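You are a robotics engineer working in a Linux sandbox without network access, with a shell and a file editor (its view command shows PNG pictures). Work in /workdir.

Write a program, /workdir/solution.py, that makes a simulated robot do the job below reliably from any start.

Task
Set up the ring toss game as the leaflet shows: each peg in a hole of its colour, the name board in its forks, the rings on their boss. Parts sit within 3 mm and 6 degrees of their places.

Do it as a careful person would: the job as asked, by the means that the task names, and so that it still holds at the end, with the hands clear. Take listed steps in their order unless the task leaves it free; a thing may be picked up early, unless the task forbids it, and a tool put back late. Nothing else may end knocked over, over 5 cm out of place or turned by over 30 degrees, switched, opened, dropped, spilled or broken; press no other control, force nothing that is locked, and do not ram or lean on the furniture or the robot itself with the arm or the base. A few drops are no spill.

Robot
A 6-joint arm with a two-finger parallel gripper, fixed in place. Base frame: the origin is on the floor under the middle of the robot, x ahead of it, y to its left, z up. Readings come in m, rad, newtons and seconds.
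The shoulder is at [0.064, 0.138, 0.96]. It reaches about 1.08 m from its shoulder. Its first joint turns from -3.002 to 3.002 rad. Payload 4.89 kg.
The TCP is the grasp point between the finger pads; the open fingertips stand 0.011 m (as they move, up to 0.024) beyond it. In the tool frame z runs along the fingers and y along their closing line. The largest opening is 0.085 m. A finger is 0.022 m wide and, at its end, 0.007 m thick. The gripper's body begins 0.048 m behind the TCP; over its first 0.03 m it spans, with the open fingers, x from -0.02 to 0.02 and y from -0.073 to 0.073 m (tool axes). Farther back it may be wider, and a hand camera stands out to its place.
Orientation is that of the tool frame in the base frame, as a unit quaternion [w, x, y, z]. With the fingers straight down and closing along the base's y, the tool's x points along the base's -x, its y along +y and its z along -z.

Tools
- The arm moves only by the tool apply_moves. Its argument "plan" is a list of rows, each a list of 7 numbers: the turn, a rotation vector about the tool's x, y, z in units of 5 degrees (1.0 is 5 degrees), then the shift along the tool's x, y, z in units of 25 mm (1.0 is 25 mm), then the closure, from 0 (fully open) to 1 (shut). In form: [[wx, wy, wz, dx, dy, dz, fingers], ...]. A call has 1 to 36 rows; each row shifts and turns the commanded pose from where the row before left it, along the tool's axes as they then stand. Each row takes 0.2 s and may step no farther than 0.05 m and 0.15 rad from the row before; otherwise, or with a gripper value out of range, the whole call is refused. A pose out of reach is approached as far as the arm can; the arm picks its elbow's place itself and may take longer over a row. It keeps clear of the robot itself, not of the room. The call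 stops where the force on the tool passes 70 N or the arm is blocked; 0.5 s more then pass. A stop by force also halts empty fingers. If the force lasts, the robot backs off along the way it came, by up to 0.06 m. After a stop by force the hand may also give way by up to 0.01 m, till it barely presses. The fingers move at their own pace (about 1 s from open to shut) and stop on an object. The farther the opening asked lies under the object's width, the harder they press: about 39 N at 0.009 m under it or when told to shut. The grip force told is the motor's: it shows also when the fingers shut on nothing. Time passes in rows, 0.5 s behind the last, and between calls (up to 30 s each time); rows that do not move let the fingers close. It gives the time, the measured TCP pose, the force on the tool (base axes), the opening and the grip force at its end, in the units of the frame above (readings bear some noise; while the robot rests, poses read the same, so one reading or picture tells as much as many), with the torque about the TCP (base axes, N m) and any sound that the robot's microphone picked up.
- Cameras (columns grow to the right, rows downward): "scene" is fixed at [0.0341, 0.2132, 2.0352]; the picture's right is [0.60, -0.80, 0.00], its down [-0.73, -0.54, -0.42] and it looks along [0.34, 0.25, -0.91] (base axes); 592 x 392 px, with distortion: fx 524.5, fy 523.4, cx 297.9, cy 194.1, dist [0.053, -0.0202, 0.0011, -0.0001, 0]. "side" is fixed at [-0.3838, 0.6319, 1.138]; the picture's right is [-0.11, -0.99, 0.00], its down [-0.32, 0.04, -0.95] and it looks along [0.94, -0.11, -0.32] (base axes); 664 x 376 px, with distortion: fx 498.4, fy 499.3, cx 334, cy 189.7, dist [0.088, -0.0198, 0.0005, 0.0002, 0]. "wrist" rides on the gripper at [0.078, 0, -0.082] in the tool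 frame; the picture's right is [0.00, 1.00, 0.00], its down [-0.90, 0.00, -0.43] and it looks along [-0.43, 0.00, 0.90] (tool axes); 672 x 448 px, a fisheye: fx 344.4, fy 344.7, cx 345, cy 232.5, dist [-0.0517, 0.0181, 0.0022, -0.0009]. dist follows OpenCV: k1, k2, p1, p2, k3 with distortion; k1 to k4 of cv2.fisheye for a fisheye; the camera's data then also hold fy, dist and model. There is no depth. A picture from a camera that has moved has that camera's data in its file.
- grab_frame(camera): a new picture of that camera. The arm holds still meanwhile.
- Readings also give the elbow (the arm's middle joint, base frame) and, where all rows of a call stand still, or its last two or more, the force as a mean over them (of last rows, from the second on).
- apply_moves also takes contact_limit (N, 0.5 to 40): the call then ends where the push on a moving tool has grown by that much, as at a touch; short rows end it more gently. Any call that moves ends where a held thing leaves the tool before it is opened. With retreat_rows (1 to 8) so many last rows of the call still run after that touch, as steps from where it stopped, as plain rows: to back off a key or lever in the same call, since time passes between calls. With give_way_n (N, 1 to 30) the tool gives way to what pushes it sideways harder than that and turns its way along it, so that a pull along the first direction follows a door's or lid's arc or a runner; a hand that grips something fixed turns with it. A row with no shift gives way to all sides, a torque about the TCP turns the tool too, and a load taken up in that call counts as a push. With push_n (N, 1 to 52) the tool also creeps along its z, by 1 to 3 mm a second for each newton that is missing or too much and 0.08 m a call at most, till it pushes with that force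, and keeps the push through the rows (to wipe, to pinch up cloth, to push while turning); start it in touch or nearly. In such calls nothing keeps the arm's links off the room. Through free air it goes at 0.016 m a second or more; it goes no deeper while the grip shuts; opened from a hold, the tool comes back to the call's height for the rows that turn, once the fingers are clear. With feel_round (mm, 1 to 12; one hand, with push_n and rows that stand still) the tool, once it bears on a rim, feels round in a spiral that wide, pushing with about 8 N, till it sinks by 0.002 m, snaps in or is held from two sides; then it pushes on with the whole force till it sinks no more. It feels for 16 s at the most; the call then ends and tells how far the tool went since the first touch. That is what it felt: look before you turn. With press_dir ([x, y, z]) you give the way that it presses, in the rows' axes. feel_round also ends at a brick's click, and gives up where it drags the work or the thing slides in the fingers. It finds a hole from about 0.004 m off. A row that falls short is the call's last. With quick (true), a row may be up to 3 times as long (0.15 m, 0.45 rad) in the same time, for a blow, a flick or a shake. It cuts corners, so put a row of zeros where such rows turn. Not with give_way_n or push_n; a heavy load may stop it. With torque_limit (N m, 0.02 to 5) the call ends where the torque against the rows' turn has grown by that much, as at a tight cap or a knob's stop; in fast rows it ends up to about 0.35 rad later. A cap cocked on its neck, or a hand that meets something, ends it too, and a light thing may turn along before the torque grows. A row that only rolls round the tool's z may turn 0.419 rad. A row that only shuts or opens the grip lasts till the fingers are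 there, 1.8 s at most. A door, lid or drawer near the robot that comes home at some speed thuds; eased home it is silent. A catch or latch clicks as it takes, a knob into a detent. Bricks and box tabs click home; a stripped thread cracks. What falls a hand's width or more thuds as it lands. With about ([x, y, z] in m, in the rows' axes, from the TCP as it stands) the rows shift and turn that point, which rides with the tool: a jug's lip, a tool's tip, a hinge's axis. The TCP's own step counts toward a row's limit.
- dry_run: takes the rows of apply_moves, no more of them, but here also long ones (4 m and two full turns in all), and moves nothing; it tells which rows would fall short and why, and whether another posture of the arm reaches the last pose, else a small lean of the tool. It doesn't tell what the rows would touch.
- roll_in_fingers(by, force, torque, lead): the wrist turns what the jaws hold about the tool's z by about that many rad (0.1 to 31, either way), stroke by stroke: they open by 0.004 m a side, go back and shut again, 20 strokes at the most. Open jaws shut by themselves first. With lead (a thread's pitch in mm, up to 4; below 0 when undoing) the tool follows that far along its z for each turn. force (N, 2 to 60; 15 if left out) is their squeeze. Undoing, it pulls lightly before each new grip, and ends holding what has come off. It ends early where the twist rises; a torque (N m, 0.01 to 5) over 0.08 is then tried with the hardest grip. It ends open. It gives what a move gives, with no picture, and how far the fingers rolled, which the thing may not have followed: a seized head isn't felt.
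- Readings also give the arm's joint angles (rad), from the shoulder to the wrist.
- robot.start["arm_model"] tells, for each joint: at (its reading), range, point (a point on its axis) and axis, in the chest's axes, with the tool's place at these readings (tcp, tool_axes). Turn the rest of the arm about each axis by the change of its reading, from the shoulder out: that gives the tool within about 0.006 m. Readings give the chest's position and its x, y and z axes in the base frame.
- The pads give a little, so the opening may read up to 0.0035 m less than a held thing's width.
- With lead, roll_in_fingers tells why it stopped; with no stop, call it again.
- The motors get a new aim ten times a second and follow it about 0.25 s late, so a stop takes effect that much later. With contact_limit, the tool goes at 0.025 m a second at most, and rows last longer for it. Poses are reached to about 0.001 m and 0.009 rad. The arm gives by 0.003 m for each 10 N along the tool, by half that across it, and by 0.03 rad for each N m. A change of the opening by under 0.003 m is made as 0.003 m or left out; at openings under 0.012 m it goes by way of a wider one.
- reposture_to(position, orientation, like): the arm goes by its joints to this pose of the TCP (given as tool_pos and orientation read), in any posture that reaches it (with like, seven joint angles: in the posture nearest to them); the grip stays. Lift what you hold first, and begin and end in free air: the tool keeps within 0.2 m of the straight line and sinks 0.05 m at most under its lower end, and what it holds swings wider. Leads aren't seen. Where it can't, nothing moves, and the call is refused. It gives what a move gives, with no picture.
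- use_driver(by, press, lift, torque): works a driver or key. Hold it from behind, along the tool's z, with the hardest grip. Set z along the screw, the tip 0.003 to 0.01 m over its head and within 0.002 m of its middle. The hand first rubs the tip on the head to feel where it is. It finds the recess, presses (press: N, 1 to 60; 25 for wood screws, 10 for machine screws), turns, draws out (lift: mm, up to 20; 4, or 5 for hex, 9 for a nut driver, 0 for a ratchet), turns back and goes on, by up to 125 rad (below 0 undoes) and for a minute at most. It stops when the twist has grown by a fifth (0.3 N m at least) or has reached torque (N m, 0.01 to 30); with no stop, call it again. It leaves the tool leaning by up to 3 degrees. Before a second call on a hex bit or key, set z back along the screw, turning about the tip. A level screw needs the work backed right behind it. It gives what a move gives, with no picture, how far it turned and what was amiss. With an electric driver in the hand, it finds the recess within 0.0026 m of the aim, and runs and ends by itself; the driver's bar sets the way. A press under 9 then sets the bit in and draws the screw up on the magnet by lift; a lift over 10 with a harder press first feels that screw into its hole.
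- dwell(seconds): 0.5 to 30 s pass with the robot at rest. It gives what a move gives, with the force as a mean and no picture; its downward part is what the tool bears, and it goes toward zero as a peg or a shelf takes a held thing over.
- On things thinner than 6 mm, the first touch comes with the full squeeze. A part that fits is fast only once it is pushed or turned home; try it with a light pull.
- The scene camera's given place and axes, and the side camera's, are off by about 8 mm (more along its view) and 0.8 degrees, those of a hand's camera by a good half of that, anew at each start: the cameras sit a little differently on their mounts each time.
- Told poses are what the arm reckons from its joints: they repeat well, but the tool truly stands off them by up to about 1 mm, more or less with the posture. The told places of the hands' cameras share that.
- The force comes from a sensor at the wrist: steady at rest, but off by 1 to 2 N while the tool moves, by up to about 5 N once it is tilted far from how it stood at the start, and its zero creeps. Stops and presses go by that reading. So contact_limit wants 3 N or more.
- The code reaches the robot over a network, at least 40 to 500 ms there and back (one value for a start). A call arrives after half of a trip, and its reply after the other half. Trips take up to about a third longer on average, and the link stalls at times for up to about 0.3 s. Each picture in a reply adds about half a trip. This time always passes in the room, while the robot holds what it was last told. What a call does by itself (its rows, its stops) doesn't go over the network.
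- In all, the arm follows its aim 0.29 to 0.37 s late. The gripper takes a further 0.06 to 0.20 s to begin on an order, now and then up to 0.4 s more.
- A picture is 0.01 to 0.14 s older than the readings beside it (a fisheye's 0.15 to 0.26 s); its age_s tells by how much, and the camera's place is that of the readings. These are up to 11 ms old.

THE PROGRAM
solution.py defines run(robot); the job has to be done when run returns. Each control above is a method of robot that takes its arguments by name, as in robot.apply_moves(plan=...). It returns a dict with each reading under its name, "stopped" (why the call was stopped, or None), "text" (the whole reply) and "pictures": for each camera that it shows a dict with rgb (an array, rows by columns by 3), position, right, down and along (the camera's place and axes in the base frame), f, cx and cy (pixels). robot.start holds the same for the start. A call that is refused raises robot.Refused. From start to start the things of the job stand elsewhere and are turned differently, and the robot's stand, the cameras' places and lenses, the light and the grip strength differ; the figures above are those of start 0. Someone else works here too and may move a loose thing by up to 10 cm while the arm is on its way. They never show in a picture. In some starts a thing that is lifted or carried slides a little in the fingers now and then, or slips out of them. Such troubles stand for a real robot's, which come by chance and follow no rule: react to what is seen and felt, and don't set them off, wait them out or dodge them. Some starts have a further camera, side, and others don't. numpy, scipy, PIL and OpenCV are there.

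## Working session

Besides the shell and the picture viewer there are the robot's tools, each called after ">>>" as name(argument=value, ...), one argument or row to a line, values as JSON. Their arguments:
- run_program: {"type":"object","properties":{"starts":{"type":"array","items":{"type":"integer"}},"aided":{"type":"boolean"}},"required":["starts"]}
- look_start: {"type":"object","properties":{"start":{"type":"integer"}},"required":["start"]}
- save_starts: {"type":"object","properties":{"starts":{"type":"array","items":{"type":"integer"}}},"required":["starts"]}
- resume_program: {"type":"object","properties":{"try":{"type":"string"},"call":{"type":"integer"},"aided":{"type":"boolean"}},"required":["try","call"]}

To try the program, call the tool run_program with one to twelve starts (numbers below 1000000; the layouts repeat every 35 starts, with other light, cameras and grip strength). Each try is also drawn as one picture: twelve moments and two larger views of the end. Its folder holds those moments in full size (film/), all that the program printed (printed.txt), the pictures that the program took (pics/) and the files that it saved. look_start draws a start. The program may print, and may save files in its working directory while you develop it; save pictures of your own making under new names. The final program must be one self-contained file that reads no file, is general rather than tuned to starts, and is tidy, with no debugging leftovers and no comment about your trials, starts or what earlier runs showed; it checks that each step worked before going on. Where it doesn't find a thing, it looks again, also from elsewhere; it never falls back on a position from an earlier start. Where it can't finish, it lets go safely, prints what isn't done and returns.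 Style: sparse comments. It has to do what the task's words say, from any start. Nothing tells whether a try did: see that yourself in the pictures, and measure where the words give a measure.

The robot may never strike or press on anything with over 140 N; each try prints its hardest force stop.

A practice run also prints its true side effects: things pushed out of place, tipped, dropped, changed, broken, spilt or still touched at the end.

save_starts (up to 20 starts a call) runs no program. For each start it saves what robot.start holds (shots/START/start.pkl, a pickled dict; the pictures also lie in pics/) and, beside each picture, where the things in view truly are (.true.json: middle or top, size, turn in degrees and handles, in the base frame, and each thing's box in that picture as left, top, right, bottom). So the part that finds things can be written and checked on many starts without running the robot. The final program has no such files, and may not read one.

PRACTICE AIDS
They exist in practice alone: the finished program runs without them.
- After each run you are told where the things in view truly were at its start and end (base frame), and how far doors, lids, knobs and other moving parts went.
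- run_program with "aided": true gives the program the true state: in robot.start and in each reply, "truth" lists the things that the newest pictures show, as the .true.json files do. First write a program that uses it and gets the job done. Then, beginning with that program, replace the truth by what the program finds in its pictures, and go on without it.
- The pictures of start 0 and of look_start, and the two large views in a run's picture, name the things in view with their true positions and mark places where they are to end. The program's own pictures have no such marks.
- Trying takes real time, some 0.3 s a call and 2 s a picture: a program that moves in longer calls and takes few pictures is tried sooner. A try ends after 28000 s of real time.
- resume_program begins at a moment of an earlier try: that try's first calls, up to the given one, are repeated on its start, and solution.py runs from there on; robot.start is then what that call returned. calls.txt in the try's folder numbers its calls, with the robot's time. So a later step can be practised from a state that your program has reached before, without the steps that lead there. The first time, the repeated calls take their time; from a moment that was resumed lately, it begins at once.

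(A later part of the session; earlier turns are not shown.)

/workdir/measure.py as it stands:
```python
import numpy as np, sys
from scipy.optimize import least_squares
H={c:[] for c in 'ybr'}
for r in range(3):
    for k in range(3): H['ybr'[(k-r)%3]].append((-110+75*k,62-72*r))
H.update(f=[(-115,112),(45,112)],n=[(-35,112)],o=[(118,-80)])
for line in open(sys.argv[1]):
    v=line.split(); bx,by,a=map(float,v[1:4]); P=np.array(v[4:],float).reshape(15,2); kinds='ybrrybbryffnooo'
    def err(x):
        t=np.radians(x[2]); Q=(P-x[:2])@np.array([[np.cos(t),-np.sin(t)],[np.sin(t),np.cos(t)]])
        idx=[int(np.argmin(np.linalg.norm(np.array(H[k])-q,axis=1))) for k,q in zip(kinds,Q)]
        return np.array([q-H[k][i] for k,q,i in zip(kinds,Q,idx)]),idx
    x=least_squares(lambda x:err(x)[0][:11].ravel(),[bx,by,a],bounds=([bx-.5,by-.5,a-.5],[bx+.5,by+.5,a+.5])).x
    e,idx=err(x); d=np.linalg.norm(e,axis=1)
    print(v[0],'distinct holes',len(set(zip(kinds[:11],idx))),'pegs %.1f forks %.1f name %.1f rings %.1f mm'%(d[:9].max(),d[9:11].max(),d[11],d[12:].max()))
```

View /workdir/v/a.png

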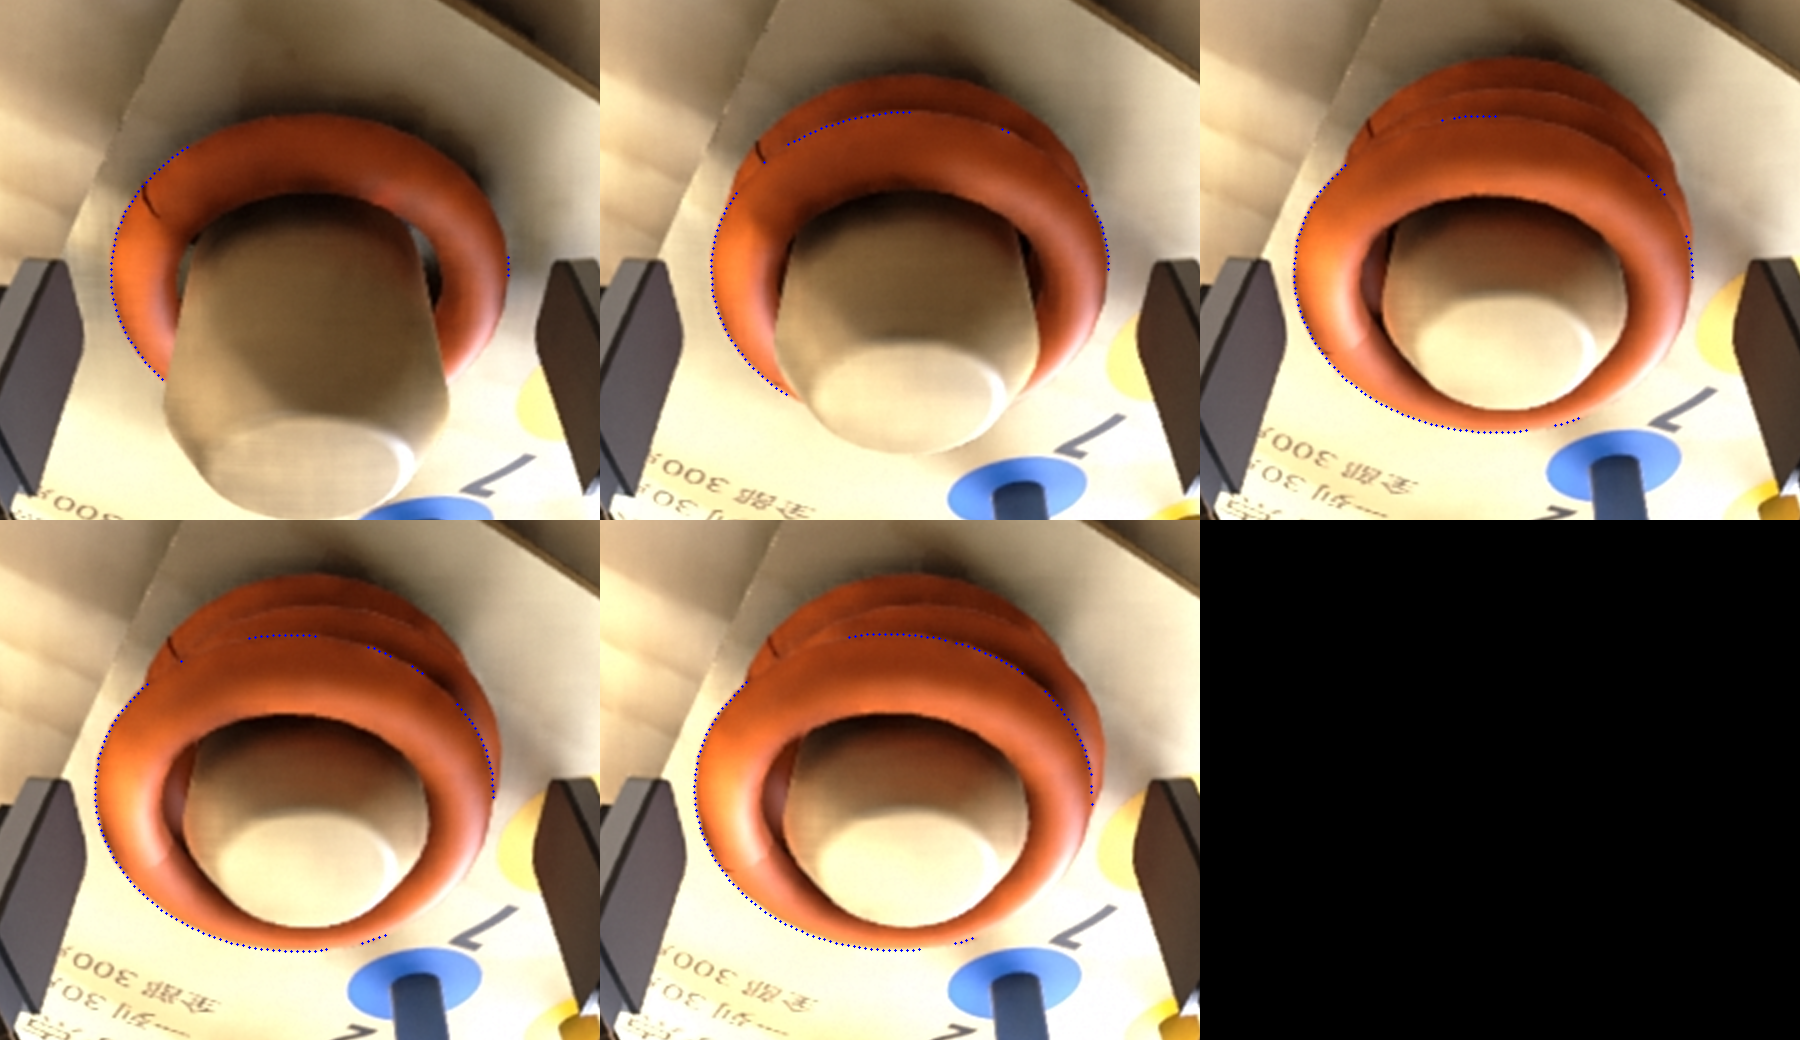

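>>> run_program(
  starts=[1170,1171,1172,1173,1174,1175,1176,1177,1178,1179,1180,1182],
)

```text
start 1170: the program ran to its end; ended at 979 s after 435 calls; force stops 0; side effects: none; picture: runs/061_start1170/film.png
truly, at the start (base frame, m): ring toss board middle [0.256, 0.54, 0.754], turned -44.0 degrees; yellow peg middle [0.148, 0.75, 0.768], turned -45.0 degrees; blue peg middle [0.184, 0.785, 0.775], turned -45.0 degrees; red peg middle [0.143, 0.666, 0.746], turned -123.0 degrees; red peg middle [0.025, 0.855, 0.728], turned -123.0 degrees; yellow peg middle [0.113, 0.785, 0.768], turned -45.0 degrees; blue peg middle [0.148, 0.82, 0.775], turned -45.0 degrees; blue peg middle [0.113, 0.856, 0.775], turned -45.0 degrees; red peg middle [0.015, 0.717, 0.728], turned -52.0 degrees; yellow peg middle [0.078, 0.82, 0.768], turned -45.0 degrees; green fork post middle [0.542, 0.428, 0.765], turned -42.0 degrees; green fork post middle [0.58, 0.339, 0.766], turned -45.0 degrees; name board middle [0.598, 0.428, 0.758], turned -45.0 degrees; orange ring middle [0.434, 0.382, 0.734], turned -45.0 degrees; orange ring middle [0.493, 0.323, 0.734], turned -45.0 degrees; orange ring middle [0.552, 0.264, 0.734], turned -45.0 degrees
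truly, at the end (base frame, m): ring toss board middle [0.256, 0.54, 0.754], turned -44.0 degrees; yellow peg middle [0.224, 0.557, 0.77], turned -61.0 degrees; blue peg middle [0.278, 0.505, 0.777], turned -70.0 degrees; red peg middle [0.171, 0.609, 0.762], turned -134.0 degrees; red peg middle [0.328, 0.556, 0.762], turned 151.0 degrees; yellow peg middle [0.228, 0.453, 0.77], turned -61.0 degrees; blue peg middle [0.12, 0.558, 0.777], turned -49.0 degrees; blue peg middle [0.275, 0.609, 0.777], turned -77.0 degrees; red peg middle [0.174, 0.506, 0.762], turned -164.0 degrees; yellow peg middle [0.22, 0.661, 0.77], turned -77.0 degrees; green fork post middle [0.252, 0.7, 0.767], turned -45.0 degrees; green fork post middle [0.366, 0.588, 0.767], turned -45.0 degrees; name board middle [0.309, 0.644, 0.798], turned -45.0 degrees; orange ring middle [0.285, 0.401, 0.75], turned 30.0 degrees; orange ring middle [0.285, 0.4, 0.762], turned -15.0 degrees; orange ring middle [0.286, 0.4, 0.774], turned 3.0 degrees
Trying again: a ring was moved.
The game is set up.

start 1171: the program ran to its end; ended at 918 s after 380 calls; force stops 0; side effects: none; picture: runs/061_start1171/film.png
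truly, at the start (base frame, m): ring toss board middle [0.431, 0.643, 0.754], turned -45.0 degrees; yellow peg middle [0.29, 0.82, 0.768], turned -45.0 degrees; blue peg middle [0.325, 0.856, 0.775], turned -45.0 degrees; red peg middle [0.365, 0.872, 0.752], turned 171.0 degrees; red peg middle [0.148, 0.873, 0.752], turned 89.0 degrees; yellow peg middle [0.255, 0.856, 0.768], turned -45.0 degrees; blue peg middle [0.29, 0.891, 0.775], turned -45.0 degrees; blue peg middle [0.255, 0.926, 0.775], turned -45.0 degrees; red peg middle [0.295, 0.769, 0.752], turned 45.0 degrees; yellow peg middle [0.219, 0.891, 0.768], turned -45.0 degrees; green fork post middle [0.624, 0.514, 0.765], turned -47.0 degrees; green fork post middle [0.721, 0.41, 0.766], turned -45.0 degrees; name board middle [0.739, 0.499, 0.758], turned -45.0 degrees; orange ring middle [0.576, 0.453, 0.734], turned -45.0 degrees; orange ring middle [0.634, 0.394, 0.734], turned -45.0 degrees; orange ring middle [0.693, 0.335, 0.734], turned -45.0 degrees
truly, at the end (base frame, m): ring toss board middle [0.431, 0.643, 0.754], turned -45.0 degrees; yellow peg middle [0.402, 0.557, 0.77], turned -83.0 degrees; blue peg middle [0.45, 0.712, 0.777], turned -65.0 degrees; red peg middle [0.346, 0.714, 0.762], turned 164.0 degrees; red peg middle [0.349, 0.611, 0.762], turned 67.0 degrees; yellow peg middle [0.4, 0.662, 0.77], turned -75.0 degrees; blue peg middle [0.452, 0.609, 0.777], turned -71.0 degrees; blue peg middle [0.296, 0.663, 0.777], turned -48.0 degrees; red peg middle [0.503, 0.659, 0.762], turned 29.0 degrees; yellow peg middle [0.398, 0.765, 0.77], turned -68.0 degrees; green fork post middle [0.543, 0.691, 0.767], turned -45.0 degrees; green fork post middle [0.43, 0.804, 0.767],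 turned -45.0 degrees; name board middle [0.486, 0.748, 0.798], turned -45.0 degrees; orange ring middle [0.458, 0.504, 0.75], turned 25.0 degrees; orange ring middle [0.458, 0.505, 0.762], turned 34.0 degrees; orange ring middle [0.458, 0.504, 0.774], turned 1.0 degrees
The game is set up.

start 1172: the program ran to its end; ended at 1277 s after 520 calls; force stops 0; side effects: none; picture: runs/061_start1172/film.png
truly, at the start (base frame, m): ring toss board middle [0.431, 0.573, 0.754], turned -45.0 degrees; yellow peg middle [0.29, 0.75, 0.768], turned -45.0 degrees; blue peg middle [0.325, 0.785, 0.775], turned -45.0 degrees; red peg middle [0.35, 0.86, 0.728], turned -48.0 degrees; red peg middle [0.219, 0.75, 0.76], turned -45.0 degrees; yellow peg middle [0.254, 0.785, 0.768], turned -45.0 degrees; blue peg middle [0.29, 0.82, 0.775], turned -45.0 degrees; blue peg middle [0.254, 0.856, 0.775], turned -45.0 degrees; red peg middle [0.31, 0.714, 0.752], turned 78.0 degrees; yellow peg middle [0.219, 0.82, 0.768], turned -45.0 degrees; green fork post middle [0.624, 0.443, 0.765], turned -28.0 degrees; green fork post middle [0.721, 0.34, 0.766], turned -45.0 degrees; name board middle [0.739, 0.428, 0.758], turned -45.0 degrees; orange ring middle [0.576, 0.382, 0.734], turned -45.0 degrees; orange ring middle [0.634, 0.323, 0.734], turned -45.0 degrees; orange ring middle [0.693, 0.265, 0.734], turned -45.0 degrees
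truly, at the end (base frame, m): ring toss board middle [0.431, 0.573, 0.754], turned -45.0 degrees; yellow peg middle [0.399, 0.59, 0.77], turned -84.0 degrees; blue peg middle [0.45, 0.642, 0.777], turned -84.0 degrees; red peg middle [0.504, 0.588, 0.762], turned 75.0 degrees; red peg middle [0.346, 0.644, 0.762], turned -69.0 degrees; yellow peg middle [0.397, 0.694, 0.77], turned -72.0 degrees; blue peg middle [0.453, 0.537, 0.777], turned -79.0 degrees; blue peg middle [0.295, 0.593, 0.777], turned -48.0 degrees; red peg middle [0.348, 0.54, 0.762], turned 67.0 degrees; yellow peg middle [0.401, 0.487, 0.77], turned -70.0 degrees; green fork post middle [0.542, 0.621, 0.767], turned -45.0 degrees; green fork post middle [0.429, 0.734, 0.767], turned -45.0 degrees; name board middle [0.486, 0.677, 0.798], turned -45.0 degrees; orange ring middle [0.458, 0.433, 0.75], turned 26.0 degrees; orange ring middle [0.458, 0.433, 0.762], turned 36.0 degrees; orange ring middle [0.458, 0.434, 0.774], turned 1.0 degrees
Trying again: a red peg was moved.
Trying again: a red peg was moved.
The game is set up.

start 1173: the program ran to its end; ended at 928 s after 402 calls; force stops 0; side effects: none; picture: runs/061_start1173/film.png
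truly, at the start (base frame, m): ring toss board middle [0.367, 0.566, 0.754], turned -44.0 degrees; yellow peg middle [0.219, 0.75, 0.768], turned -45.0 degrees; blue peg middle [0.254, 0.785, 0.775], turned -45.0 degrees; red peg middle [0.238, 0.686, 0.742], turned -128.0 degrees; red peg middle [0.284, 0.759, 0.752], turned -30.0 degrees; yellow peg middle [0.184, 0.785, 0.768], turned -45.0 degrees; blue peg middle [0.219, 0.82, 0.775], turned -45.0 degrees; blue peg middle [0.184, 0.856, 0.775], turned -45.0 degrees; red peg middle [0.113, 0.697, 0.728], turned 125.0 degrees; yellow peg middle [0.148, 0.82, 0.768], turned -45.0 degrees; green fork post middle [0.562, 0.438, 0.765], turned 108.0 degrees; green fork post middle [0.65, 0.34, 0.766], turned -45.0 degrees; name board middle [0.668, 0.428, 0.758], turned -45.0 degrees; orange ring middle [0.505, 0.382, 0.734], turned -45.0 degrees; orange ring middle [0.564, 0.323, 0.734], turned -45.0 degrees; orange ring middle [0.622, 0.265, 0.734], turned -45.0 degrees
truly, at the end (base frame, m): ring toss board middle [0.367, 0.566, 0.754], turned -44.0 degrees; yellow peg middle [0.339, 0.479, 0.77], turned -81.0 degrees; blue peg middle [0.384, 0.635, 0.777], turned -81.0 degrees; red peg middle [0.285, 0.531, 0.762], turned -10.0 degrees; red peg middle [0.438, 0.583, 0.762], turned -71.0 degrees; yellow peg middle [0.334, 0.583, 0.77], turned -78.0 degrees; blue peg middle [0.231, 0.582, 0.777], turned -63.0 degrees; blue peg middle [0.388, 0.531, 0.777], turned -69.0 degrees; red peg middle [0.28, 0.635, 0.762], turned -102.0 degrees; yellow peg middle [0.329, 0.687, 0.77], turned -61.0 degrees; green fork post middle [0.476, 0.616, 0.767], turned 136.0 degrees; green fork post middle [0.36, 0.727, 0.767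], turned -44.0 degrees; name board middle [0.418, 0.671, 0.798], turned -44.0 degrees; orange ring middle [0.397, 0.428, 0.75], turned 37.0 degrees; orange ring middle [0.397, 0.427, 0.762], turned 24.0 degrees; orange ring middle [0.396, 0.427, 0.774], turned 3.0 degrees
The game is set up.

start 1174: the program ran to its end; ended at 907 s after 401 calls; force stops 0; side effects: none; picture: runs/061_start1174/film.png
truly, at the start (base frame, m): ring toss board middle [0.393, 0.6, 0.754], turned -48.0 degrees; yellow peg middle [0.254, 0.785, 0.768], turned -45.0 degrees; blue peg middle [0.29, 0.82, 0.775], turned -45.0 degrees; red peg middle [0.188, 0.915, 0.752], turned 166.0 degrees; red peg middle [0.327, 0.776, 0.742], turned 39.0 degrees; yellow peg middle [0.219, 0.82, 0.768], turned -45.0 degrees; blue peg middle [0.254, 0.856, 0.775], turned -45.0 degrees; blue peg middle [0.219, 0.891, 0.775], turned -45.0 degrees; red peg middle [0.128, 0.748, 0.728], turned -45.0 degrees; yellow peg middle [0.184, 0.856, 0.768], turned -45.0 degrees; green fork post middle [0.568, 0.478, 0.765], turned 125.0 degrees; green fork post middle [0.686, 0.375, 0.766], turned -45.0 degrees; name board middle [0.703, 0.463, 0.758], turned -45.0 degrees; orange ring middle [0.54, 0.417, 0.734], turned -45.0 degrees; orange ring middle [0.599, 0.359, 0.734], turned -45.0 degrees; orange ring middle [0.658, 0.3, 0.734], turned -45.0 degrees
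truly, at the end (base frame, m): ring toss board middle [0.393, 0.6, 0.754], turned -48.0 degrees; yellow peg middle [0.358, 0.516, 0.77], turned -86.0 degrees; blue peg middle [0.258, 0.628, 0.777], turned -66.0 degrees; red peg middle [0.465, 0.611, 0.762], turned 148.0 degrees; red peg middle [0.308, 0.571, 0.762], turned 127.0 degrees; yellow peg middle [0.362, 0.62, 0.77], turned -85.0 degrees; blue peg middle [0.413, 0.564, 0.777], turned -87.0 degrees; blue peg middle [0.416, 0.668, 0.777], turned -46.0 degrees; red peg middle [0.312, 0.675, 0.762], turned 132.0 degrees; yellow peg middle [0.366, 0.724, 0.77], turned -68.0 degrees; green fork post middle [0.507, 0.641, 0.767], turned 132.0 degrees; green fork post middle [0.401, 0.761, 0.767], turned -48.0 degrees; name board middle [0.453, 0.701, 0.798], turned -48.0 degrees; orange ring middle [0.412, 0.459, 0.75], turned 24.0 degrees; orange ring middle [0.411, 0.459, 0.762], turned 21.0 degrees; orange ring middle [0.411, 0.459, 0.774], turned -5.0 degrees
The game is set up.

start 1175: the program ran to its end; ended at 1017 s after 434 calls; force stops 0; side effects: none; picture: runs/061_start1175/film.png
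truly, at the start (base frame, m): ring toss board middle [0.328, 0.534, 0.754], turned -48.0 degrees; yellow peg middle [0.185, 0.719, 0.768], turned -47.0 degrees; blue peg middle [0.222, 0.753, 0.775], turned -47.0 degrees; red peg middle [0.198, 0.652, 0.743], turned -129.0 degrees; red peg middle [0.114, 0.619, 0.728], turned -46.0 degrees; yellow peg middle [0.151, 0.755, 0.768], turned -47.0 degrees; blue peg middle [0.187, 0.79, 0.775], turned -47.0 degrees; blue peg middle [0.153, 0.826, 0.775], turned -47.0 degrees; red peg middle [0.267, 0.717, 0.742], turned 39.0 degrees; yellow peg middle [0.117, 0.792, 0.768], turned -47.0 degrees; green fork post middle [0.543, 0.442, 0.739], turned 25.0 degrees; green fork post middle [0.615, 0.304, 0.766], turned -45.0 degrees; name board middle [0.633, 0.393, 0.758], turned -45.0 degrees; orange ring middle [0.47, 0.346, 0.734], turned -45.0 degrees; orange ring middle [0.528, 0.288, 0.734], turned -45.0 degrees; orange ring middle [0.587, 0.229, 0.734], turned -45.0 degrees
truly, at the end (base frame, m): ring toss board middle [0.328, 0.534, 0.754], turned -48.0 degrees; yellow peg middle [0.294, 0.449, 0.77], turned -84.0 degrees; blue peg middle [0.347, 0.497, 0.777], turned -78.0 degrees; red peg middle [0.244, 0.505, 0.762], turned -29.0 degrees; red peg middle [0.4, 0.546, 0.762], turned -108.0 degrees; yellow peg middle [0.297, 0.553, 0.77], turned -67.0 degrees; blue peg middle [0.193, 0.56, 0.777], turned -67.0 degrees; blue peg middle [0.35, 0.601, 0.777], turned -72.0 degrees; red peg middle [0.246, 0.608, 0.762], turned 12.0 degrees; yellow peg middle [0.299, 0.656, 0.77], turned -69.0 degrees; green fork post middle [0.333, 0.694, 0.767], turned -48.0 degrees; green fork post middle [0.44, 0.576, 0.767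], turned -48.0 degrees; name board middle [0.387, 0.634, 0.798], turned -48.0 degrees; orange ring middle [0.348, 0.393, 0.75], turned 27.0 degrees; orange ring middle [0.348, 0.393, 0.762], turned 33.0 degrees; orange ring middle [0.348, 0.393, 0.774], turned 8.0 degrees
The game is set up.

start 1176: the program ran to its end; ended at 1049 s after 417 calls; force stops 0; side effects: none; picture: runs/061_start1176/film.png
truly, at the start (base frame, m): ring toss board middle [0.328, 0.62, 0.754], turned -44.0 degrees; yellow peg middle [0.184, 0.785, 0.768], turned -45.0 degrees; blue peg middle [0.219, 0.82, 0.775], turned -45.0 degrees; red peg middle [0.211, 0.73, 0.753], turned 111.0 degrees; red peg middle [0.269, 0.865, 0.728], turned -43.0 degrees; yellow peg middle [0.148, 0.82, 0.768], turned -45.0 degrees; blue peg middle [0.184, 0.856, 0.775], turned -45.0 degrees; blue peg middle [0.148, 0.891, 0.775], turned -45.0 degrees; red peg middle [0.221, 0.883, 0.752], turned -76.0 degrees; yellow peg middle [0.113, 0.856, 0.768], turned -45.0 degrees; green fork post middle [0.515, 0.496, 0.765], turned -99.0 degrees; green fork post middle [0.615, 0.375, 0.766], turned -45.0 degrees; name board middle [0.633, 0.463, 0.758], turned -45.0 degrees; orange ring middle [0.469, 0.417, 0.734], turned -45.0 degrees; orange ring middle [0.528, 0.359, 0.734], turned -45.0 degrees; orange ring middle [0.587, 0.3, 0.734], turned -45.0 degrees
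truly, at the end (base frame, m): ring toss board middle [0.329, 0.62, 0.754], turned -44.0 degrees; yellow peg middle [0.3, 0.534, 0.77], turned -74.0 degrees; blue peg middle [0.193, 0.638, 0.777], turned -59.0 degrees; red peg middle [0.243, 0.69, 0.762], turned 105.0 degrees; red peg middle [0.247, 0.586, 0.762], turned -13.0 degrees; yellow peg middle [0.297, 0.638, 0.77], turned -62.0 degrees; blue peg middle [0.351, 0.585, 0.777], turned -70.0 degrees; blue peg middle [0.347, 0.689, 0.777], turned -64.0 degrees; red peg middle [0.4, 0.637, 0.762], turned -92.0 degrees; yellow peg middle [0.293, 0.741, 0.77], turned -64.0 degrees; green fork post middle [0.439, 0.669, 0.767], turned -44.0 degrees; green fork post middle [0.324, 0.78, 0.767], turned -44.0 degrees; name board middle [0.381, 0.725, 0.798], turned -44.0 degrees; orange ring middle [0.358, 0.48, 0.75], turned -56.0 degrees; orange ring middle [0.358, 0.48, 0.762], turned 37.0 degrees; orange ring middle [0.357, 0.481, 0.774], turned 7.0 degrees
The game is set up.

start 1177: the program ran to its end; ended at 927 s after 405 calls; force stops 0; side effects: none; picture: runs/061_start1177/film.png
truly, at the start (base frame, m): ring toss board middle [0.429, 0.636, 0.754], turned -46.0 degrees; yellow peg middle [0.29, 0.82, 0.768], turned -45.0 degrees; blue peg middle [0.325, 0.856, 0.775], turned -45.0 degrees; red peg middle [0.254, 0.98, 0.752], turned 169.0 degrees; red peg middle [0.348, 0.798, 0.743], turned 69.0 degrees; yellow peg middle [0.254, 0.856, 0.768], turned -45.0 degrees; blue peg middle [0.29, 0.891, 0.775], turned -45.0 degrees; blue peg middle [0.254, 0.926, 0.775], turned -45.0 degrees; red peg middle [0.388, 0.849, 0.74], turned 163.0 degrees; yellow peg middle [0.219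, 0.891, 0.768], turned -45.0 degrees; green fork post middle [0.598, 0.522, 0.765], turned 34.0 degrees; green fork post middle [0.723, 0.409, 0.766], turned -45.0 degrees; name board middle [0.741, 0.498, 0.758], turned -45.0 degrees; orange ring middle [0.577, 0.452, 0.734], turned -45.0 degrees; orange ring middle [0.636, 0.394, 0.734], turned -45.0 degrees; orange ring middle [0.694, 0.335, 0.734], turned -45.0 degrees
truly, at the end (base frame, m): ring toss board middle [0.429, 0.636, 0.754], turned -46.0 degrees; yellow peg middle [0.397, 0.55, 0.77], turned -76.0 degrees; blue peg middle [0.45, 0.6, 0.777], turned -71.0 degrees; red peg middle [0.345, 0.604, 0.762], turned 148.0 degrees; red peg middle [0.346, 0.708, 0.762], turned 76.0 degrees; yellow peg middle [0.398, 0.654, 0.77], turned -84.0 degrees; blue peg middle [0.449, 0.704, 0.777], turned -73.0 degrees; blue peg middle [0.294, 0.659, 0.777], turned -44.0 degrees; red peg middle [0.501, 0.65, 0.762], turned -59.0 degrees; yellow peg middle [0.398, 0.758, 0.77], turned -68.0 degrees; green fork post middle [0.43, 0.796, 0.767], turned 134.0 degrees; green fork post middle [0.541, 0.68, 0.767], turned -46.0 degrees; name board middle [0.485, 0.738, 0.798], turned -46.0 degrees; orange ring middle [0.453, 0.495, 0.75], turned 22.0 degrees; orange ring middle [0.453, 0.495, 0.762], turned 26.0 degrees; orange ring middle [0.453, 0.495, 0.774], turned -3.0 degrees
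The game is set up.

start 1178: the program ran to its end; ended at 978 s after 388 calls; force stops 0; side effects: none; picture: runs/061_start1178/film.png
truly, at the start (base frame, m): ring toss board middle [0.31, 0.59, 0.754], turned -48.0 degrees; yellow peg middle [0.184, 0.785, 0.768], turned -45.0 degrees; blue peg middle [0.219, 0.82, 0.775], turned -45.0 degrees; red peg middle [0.179, 0.702, 0.745], turned 160.0 degrees; red peg middle [0.113, 0.785, 0.76], turned -45.0 degrees; yellow peg middle [0.148, 0.82, 0.768], turned -45.0 degrees; blue peg middle [0.184, 0.856, 0.775], turned -45.0 degrees; blue peg middle [0.148, 0.891, 0.775], turned -45.0 degrees; red peg middle [0.053, 0.851, 0.752], turned -89.0 degrees; yellow peg middle [0.113, 0.856, 0.768], turned -45.0 degrees; green fork post middle [0.513, 0.467, 0.765], turned -113.0 degrees; green fork post middle [0.615, 0.375, 0.766], turned -45.0 degrees; name board middle [0.633, 0.463, 0.758], turned -45.0 degrees; orange ring middle [0.469, 0.417, 0.734], turned -45.0 degrees; orange ring middle [0.528, 0.359, 0.734], turned -45.0 degrees; orange ring middle [0.587, 0.3, 0.734], turned -45.0 degrees
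truly, at the end (base frame, m): ring toss board middle [0.31, 0.59, 0.754], turned -48.0 degrees; yellow peg middle [0.279, 0.609, 0.77], turned -65.0 degrees; blue peg middle [0.329, 0.554, 0.777], turned -78.0 degrees; red peg middle [0.383, 0.602, 0.762], turned -40.0 degrees; red peg middle [0.225, 0.562, 0.762], turned -65.0 degrees; yellow peg middle [0.276, 0.506, 0.77], turned -68.0 degrees; blue peg middle [0.175, 0.617, 0.777], turned -52.0 degrees; blue peg middle [0.333, 0.658, 0.777], turned -74.0 degrees; red peg middle [0.229, 0.665, 0.762], turned -110.0 degrees; yellow peg middle [0.282, 0.714, 0.77], turned -78.0 degrees; green fork post middle [0.317, 0.751, 0.767], turned -48.0 degrees; green fork post middle [0.424, 0.632, 0.767], turned -48.0 degrees; name board middle [0.37, 0.692, 0.798], turned -48.0 degrees; orange ring middle [0.329, 0.449, 0.75], turned -58.0 degrees; orange ring middle [0.329, 0.449, 0.762], turned 32.0 degrees; orange ring middle [0.329, 0.449, 0.774], turned -6.0 degrees
The game is set up.

start 1179: the program ran to its end; ended at 885 s after 398 calls; force stops 0; side effects: none; picture: runs/061_start1179/film.png
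truly, at the start (base frame, m): ring toss board middle [0.362, 0.567, 0.754], turned -47.0 degrees; yellow peg middle [0.254, 0.785, 0.768], turned -45.0 degrees; blue peg middle [0.29, 0.82, 0.775], turned -45.0 degrees; red peg middle [0.191, 0.723, 0.752], turned 101.0 degrees; red peg middle [0.184, 0.785, 0.76], turned -45.0 degrees; yellow peg middle [0.219, 0.82, 0.768], turned -45.0 degrees; blue peg middle [0.254, 0.856, 0.775], turned -45.0 degrees; blue peg middle [0.219, 0.891, 0.775], turned -45.0 degrees; red peg middle [0.333, 0.781, 0.741], turned 159.0 degrees; yellow peg middle [0.184, 0.856, 0.768], turned -45.0 degrees; green fork post middle [0.615, 0.446, 0.766], turned -45.0 degrees; green fork post middle [0.686, 0.375, 0.766], turned -45.0 degrees; name board middle [0.703, 0.463, 0.758], turned -45.0 degrees; orange ring middle [0.54, 0.417, 0.734], turned -45.0 degrees; orange ring middle [0.599, 0.359, 0.734], turned -45.0 degrees; orange ring middle [0.658, 0.3, 0.734], turned -45.0 degrees
truly, at the end (base frame, m): ring toss board middle [0.362, 0.567, 0.754], turned -47.0 degrees; yellow peg middle [0.329, 0.483, 0.77], turned -82.0 degrees; blue peg middle [0.382, 0.531, 0.777], turned -84.0 degrees; red peg middle [0.434, 0.58, 0.762], turned 85.0 degrees; red peg middle [0.28, 0.642, 0.762], turned -60.0 degrees; yellow peg middle [0.331, 0.586, 0.77], turned -71.0 degrees; blue peg middle [0.228, 0.593, 0.777], turned -66.0 degrees; blue peg middle [0.384, 0.635, 0.777], turned -68.0 degrees; red peg middle [0.278, 0.537, 0.762], turned -129.0 degrees; yellow peg middle [0.333, 0.691, 0.77], turned -64.0 degrees; green fork post middle [0.474, 0.61, 0.767], turned -48.0 degrees; green fork post middle [0.366, 0.728, 0.767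], turned -48.0 degrees; name board middle [0.42, 0.668, 0.798], turned -48.0 degrees; orange ring middle [0.383, 0.426, 0.75], turned 25.0 degrees; orange ring middle [0.383, 0.426, 0.762], turned 29.0 degrees; orange ring middle [0.383, 0.427, 0.774], turned 7.0 degrees
The game is set up.

start 1180: the program ran to its end; ended at 1041 s after 452 calls; force stops 0; side effects: none; picture: runs/061_start1180/film.png
truly, at the start (base frame, m): ring toss board middle [0.319, 0.592, 0.754], turned -40.0 degrees; yellow peg middle [0.184, 0.785, 0.768], turned -45.0 degrees; blue peg middle [0.219, 0.82, 0.775], turned -45.0 degrees; red peg middle [0.049, 0.891, 0.728], turned -128.0 degrees; red peg middle [0.113, 0.785, 0.76], turned -45.0 degrees; yellow peg middle [0.148, 0.82, 0.768], turned -45.0 degrees; blue peg middle [0.184, 0.856, 0.775], turned -45.0 degrees; blue peg middle [0.148, 0.891, 0.775], turned -45.0 degrees; red peg middle [0.022, 0.787, 0.728], turned -55.0 degrees; yellow peg middle [0.113, 0.856, 0.768], turned -45.0 degrees; green fork post middle [0.454, 0.343, 0.757], turned 137.0 degrees; green fork post middle [0.615, 0.375, 0.766], turned -45.0 degrees; name board middle [0.633, 0.463, 0.758], turned -45.0 degrees; orange ring middle [0.469, 0.417, 0.734], turned -45.0 degrees; orange ring middle [0.528, 0.359, 0.734], turned -45.0 degrees; orange ring middle [0.587, 0.3, 0.734], turned -45.0 degrees
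truly, at the end (base frame, m): ring toss board middle [0.319, 0.592, 0.754], turned -40.0 degrees; yellow peg middle [0.297, 0.503, 0.77], turned -74.0 degrees; blue peg middle [0.182, 0.6, 0.777], turned -50.0 degrees; red peg middle [0.228, 0.655, 0.762], turned 140.0 degrees; red peg middle [0.389, 0.614, 0.762], turned -67.0 degrees; yellow peg middle [0.285, 0.606, 0.77], turned -66.0 degrees; blue peg middle [0.343, 0.559, 0.777], turned -78.0 degrees; blue peg middle [0.332, 0.661, 0.777], turned -66.0 degrees; red peg middle [0.239, 0.552, 0.762], turned 68.0 degrees; yellow peg middle [0.274, 0.71, 0.77], turned -62.0 degrees; green fork post middle [0.425, 0.648, 0.767], turned 140.0 degrees; green fork post middle [0.303, 0.751, 0.767], turned -40.0 degrees; name board middle [0.364, 0.7, 0.798], turned -40.0 degrees; orange ring middle [0.357, 0.456, 0.75], turned -55.0 degrees; orange ring middle [0.357, 0.454, 0.762], turned -12.0 degrees; orange ring middle [0.357, 0.454, 0.774], turned 2.0 degrees
Trying again: a ring was moved.
The game is set up.

start 1182: the program ran to its end; ended at 970 s after 440 calls; force stops 0; side effects: none; picture: runs/061_start1182/film.png
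truly, at the start (base frame, m): ring toss board middle [0.431, 0.565, 0.754], turned -44.0 degrees; yellow peg middle [0.29, 0.754, 0.768], turned -46.0 degrees; blue peg middle [0.326, 0.789, 0.775], turned -46.0 degrees; red peg middle [0.309, 0.691, 0.742], turned 36.0 degrees; red peg middle [0.251, 0.661, 0.752], turned 120.0 degrees; yellow peg middle [0.256, 0.789, 0.768], turned -46.0 degrees; blue peg middle [0.291, 0.824, 0.775], turned -46.0 degrees; blue peg middle [0.256, 0.86, 0.775], turned -46.0 degrees; red peg middle [0.129, 0.75, 0.728], turned -50.0 degrees; yellow peg middle [0.221, 0.825, 0.768], turned -46.0 degrees; green fork post middle [0.566, 0.455, 0.73], turned 13.0 degrees; green fork post middle [0.721, 0.34, 0.766], turned -45.0 degrees; name board middle [0.739, 0.428, 0.758], turned -45.0 degrees; orange ring middle [0.575, 0.381, 0.734], turned -45.0 degrees; orange ring middle [0.634, 0.323, 0.734], turned -45.0 degrees; orange ring middle [0.693, 0.265, 0.734], turned -45.0 degrees
truly, at the end (base frame, m): ring toss board middle [0.431, 0.565, 0.754], turned -44.0 degrees; yellow peg middle [0.399, 0.582, 0.77], turned -78.0 degrees; blue peg middle [0.449, 0.634, 0.777], turned -69.0 degrees; red peg middle [0.345, 0.634, 0.762], turned 14.0 degrees; red peg middle [0.348, 0.53, 0.762], turned 106.0 degrees; yellow peg middle [0.395, 0.685, 0.77], turned -69.0 degrees; blue peg middle [0.295, 0.583, 0.777], turned -82.0 degrees; blue peg middle [0.453, 0.53, 0.777], turned -55.0 degrees; red peg middle [0.502, 0.582, 0.762], turned -74.0 degrees; yellow peg middle [0.403, 0.478, 0.77], turned -69.0 degrees; green fork post middle [0.426, 0.725, 0.767], turned -44.0 degrees; green fork post middle [0.541, 0.614, 0.767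], turned -44.0 degrees; name board middle [0.483, 0.67, 0.798], turned -44.0 degrees; orange ring middle [0.46, 0.426, 0.75], turned 30.0 degrees; orange ring middle [0.46, 0.426, 0.762], turned 27.0 degrees; orange ring middle [0.461, 0.425, 0.774], turned 13.0 degrees
The game is set up.
```

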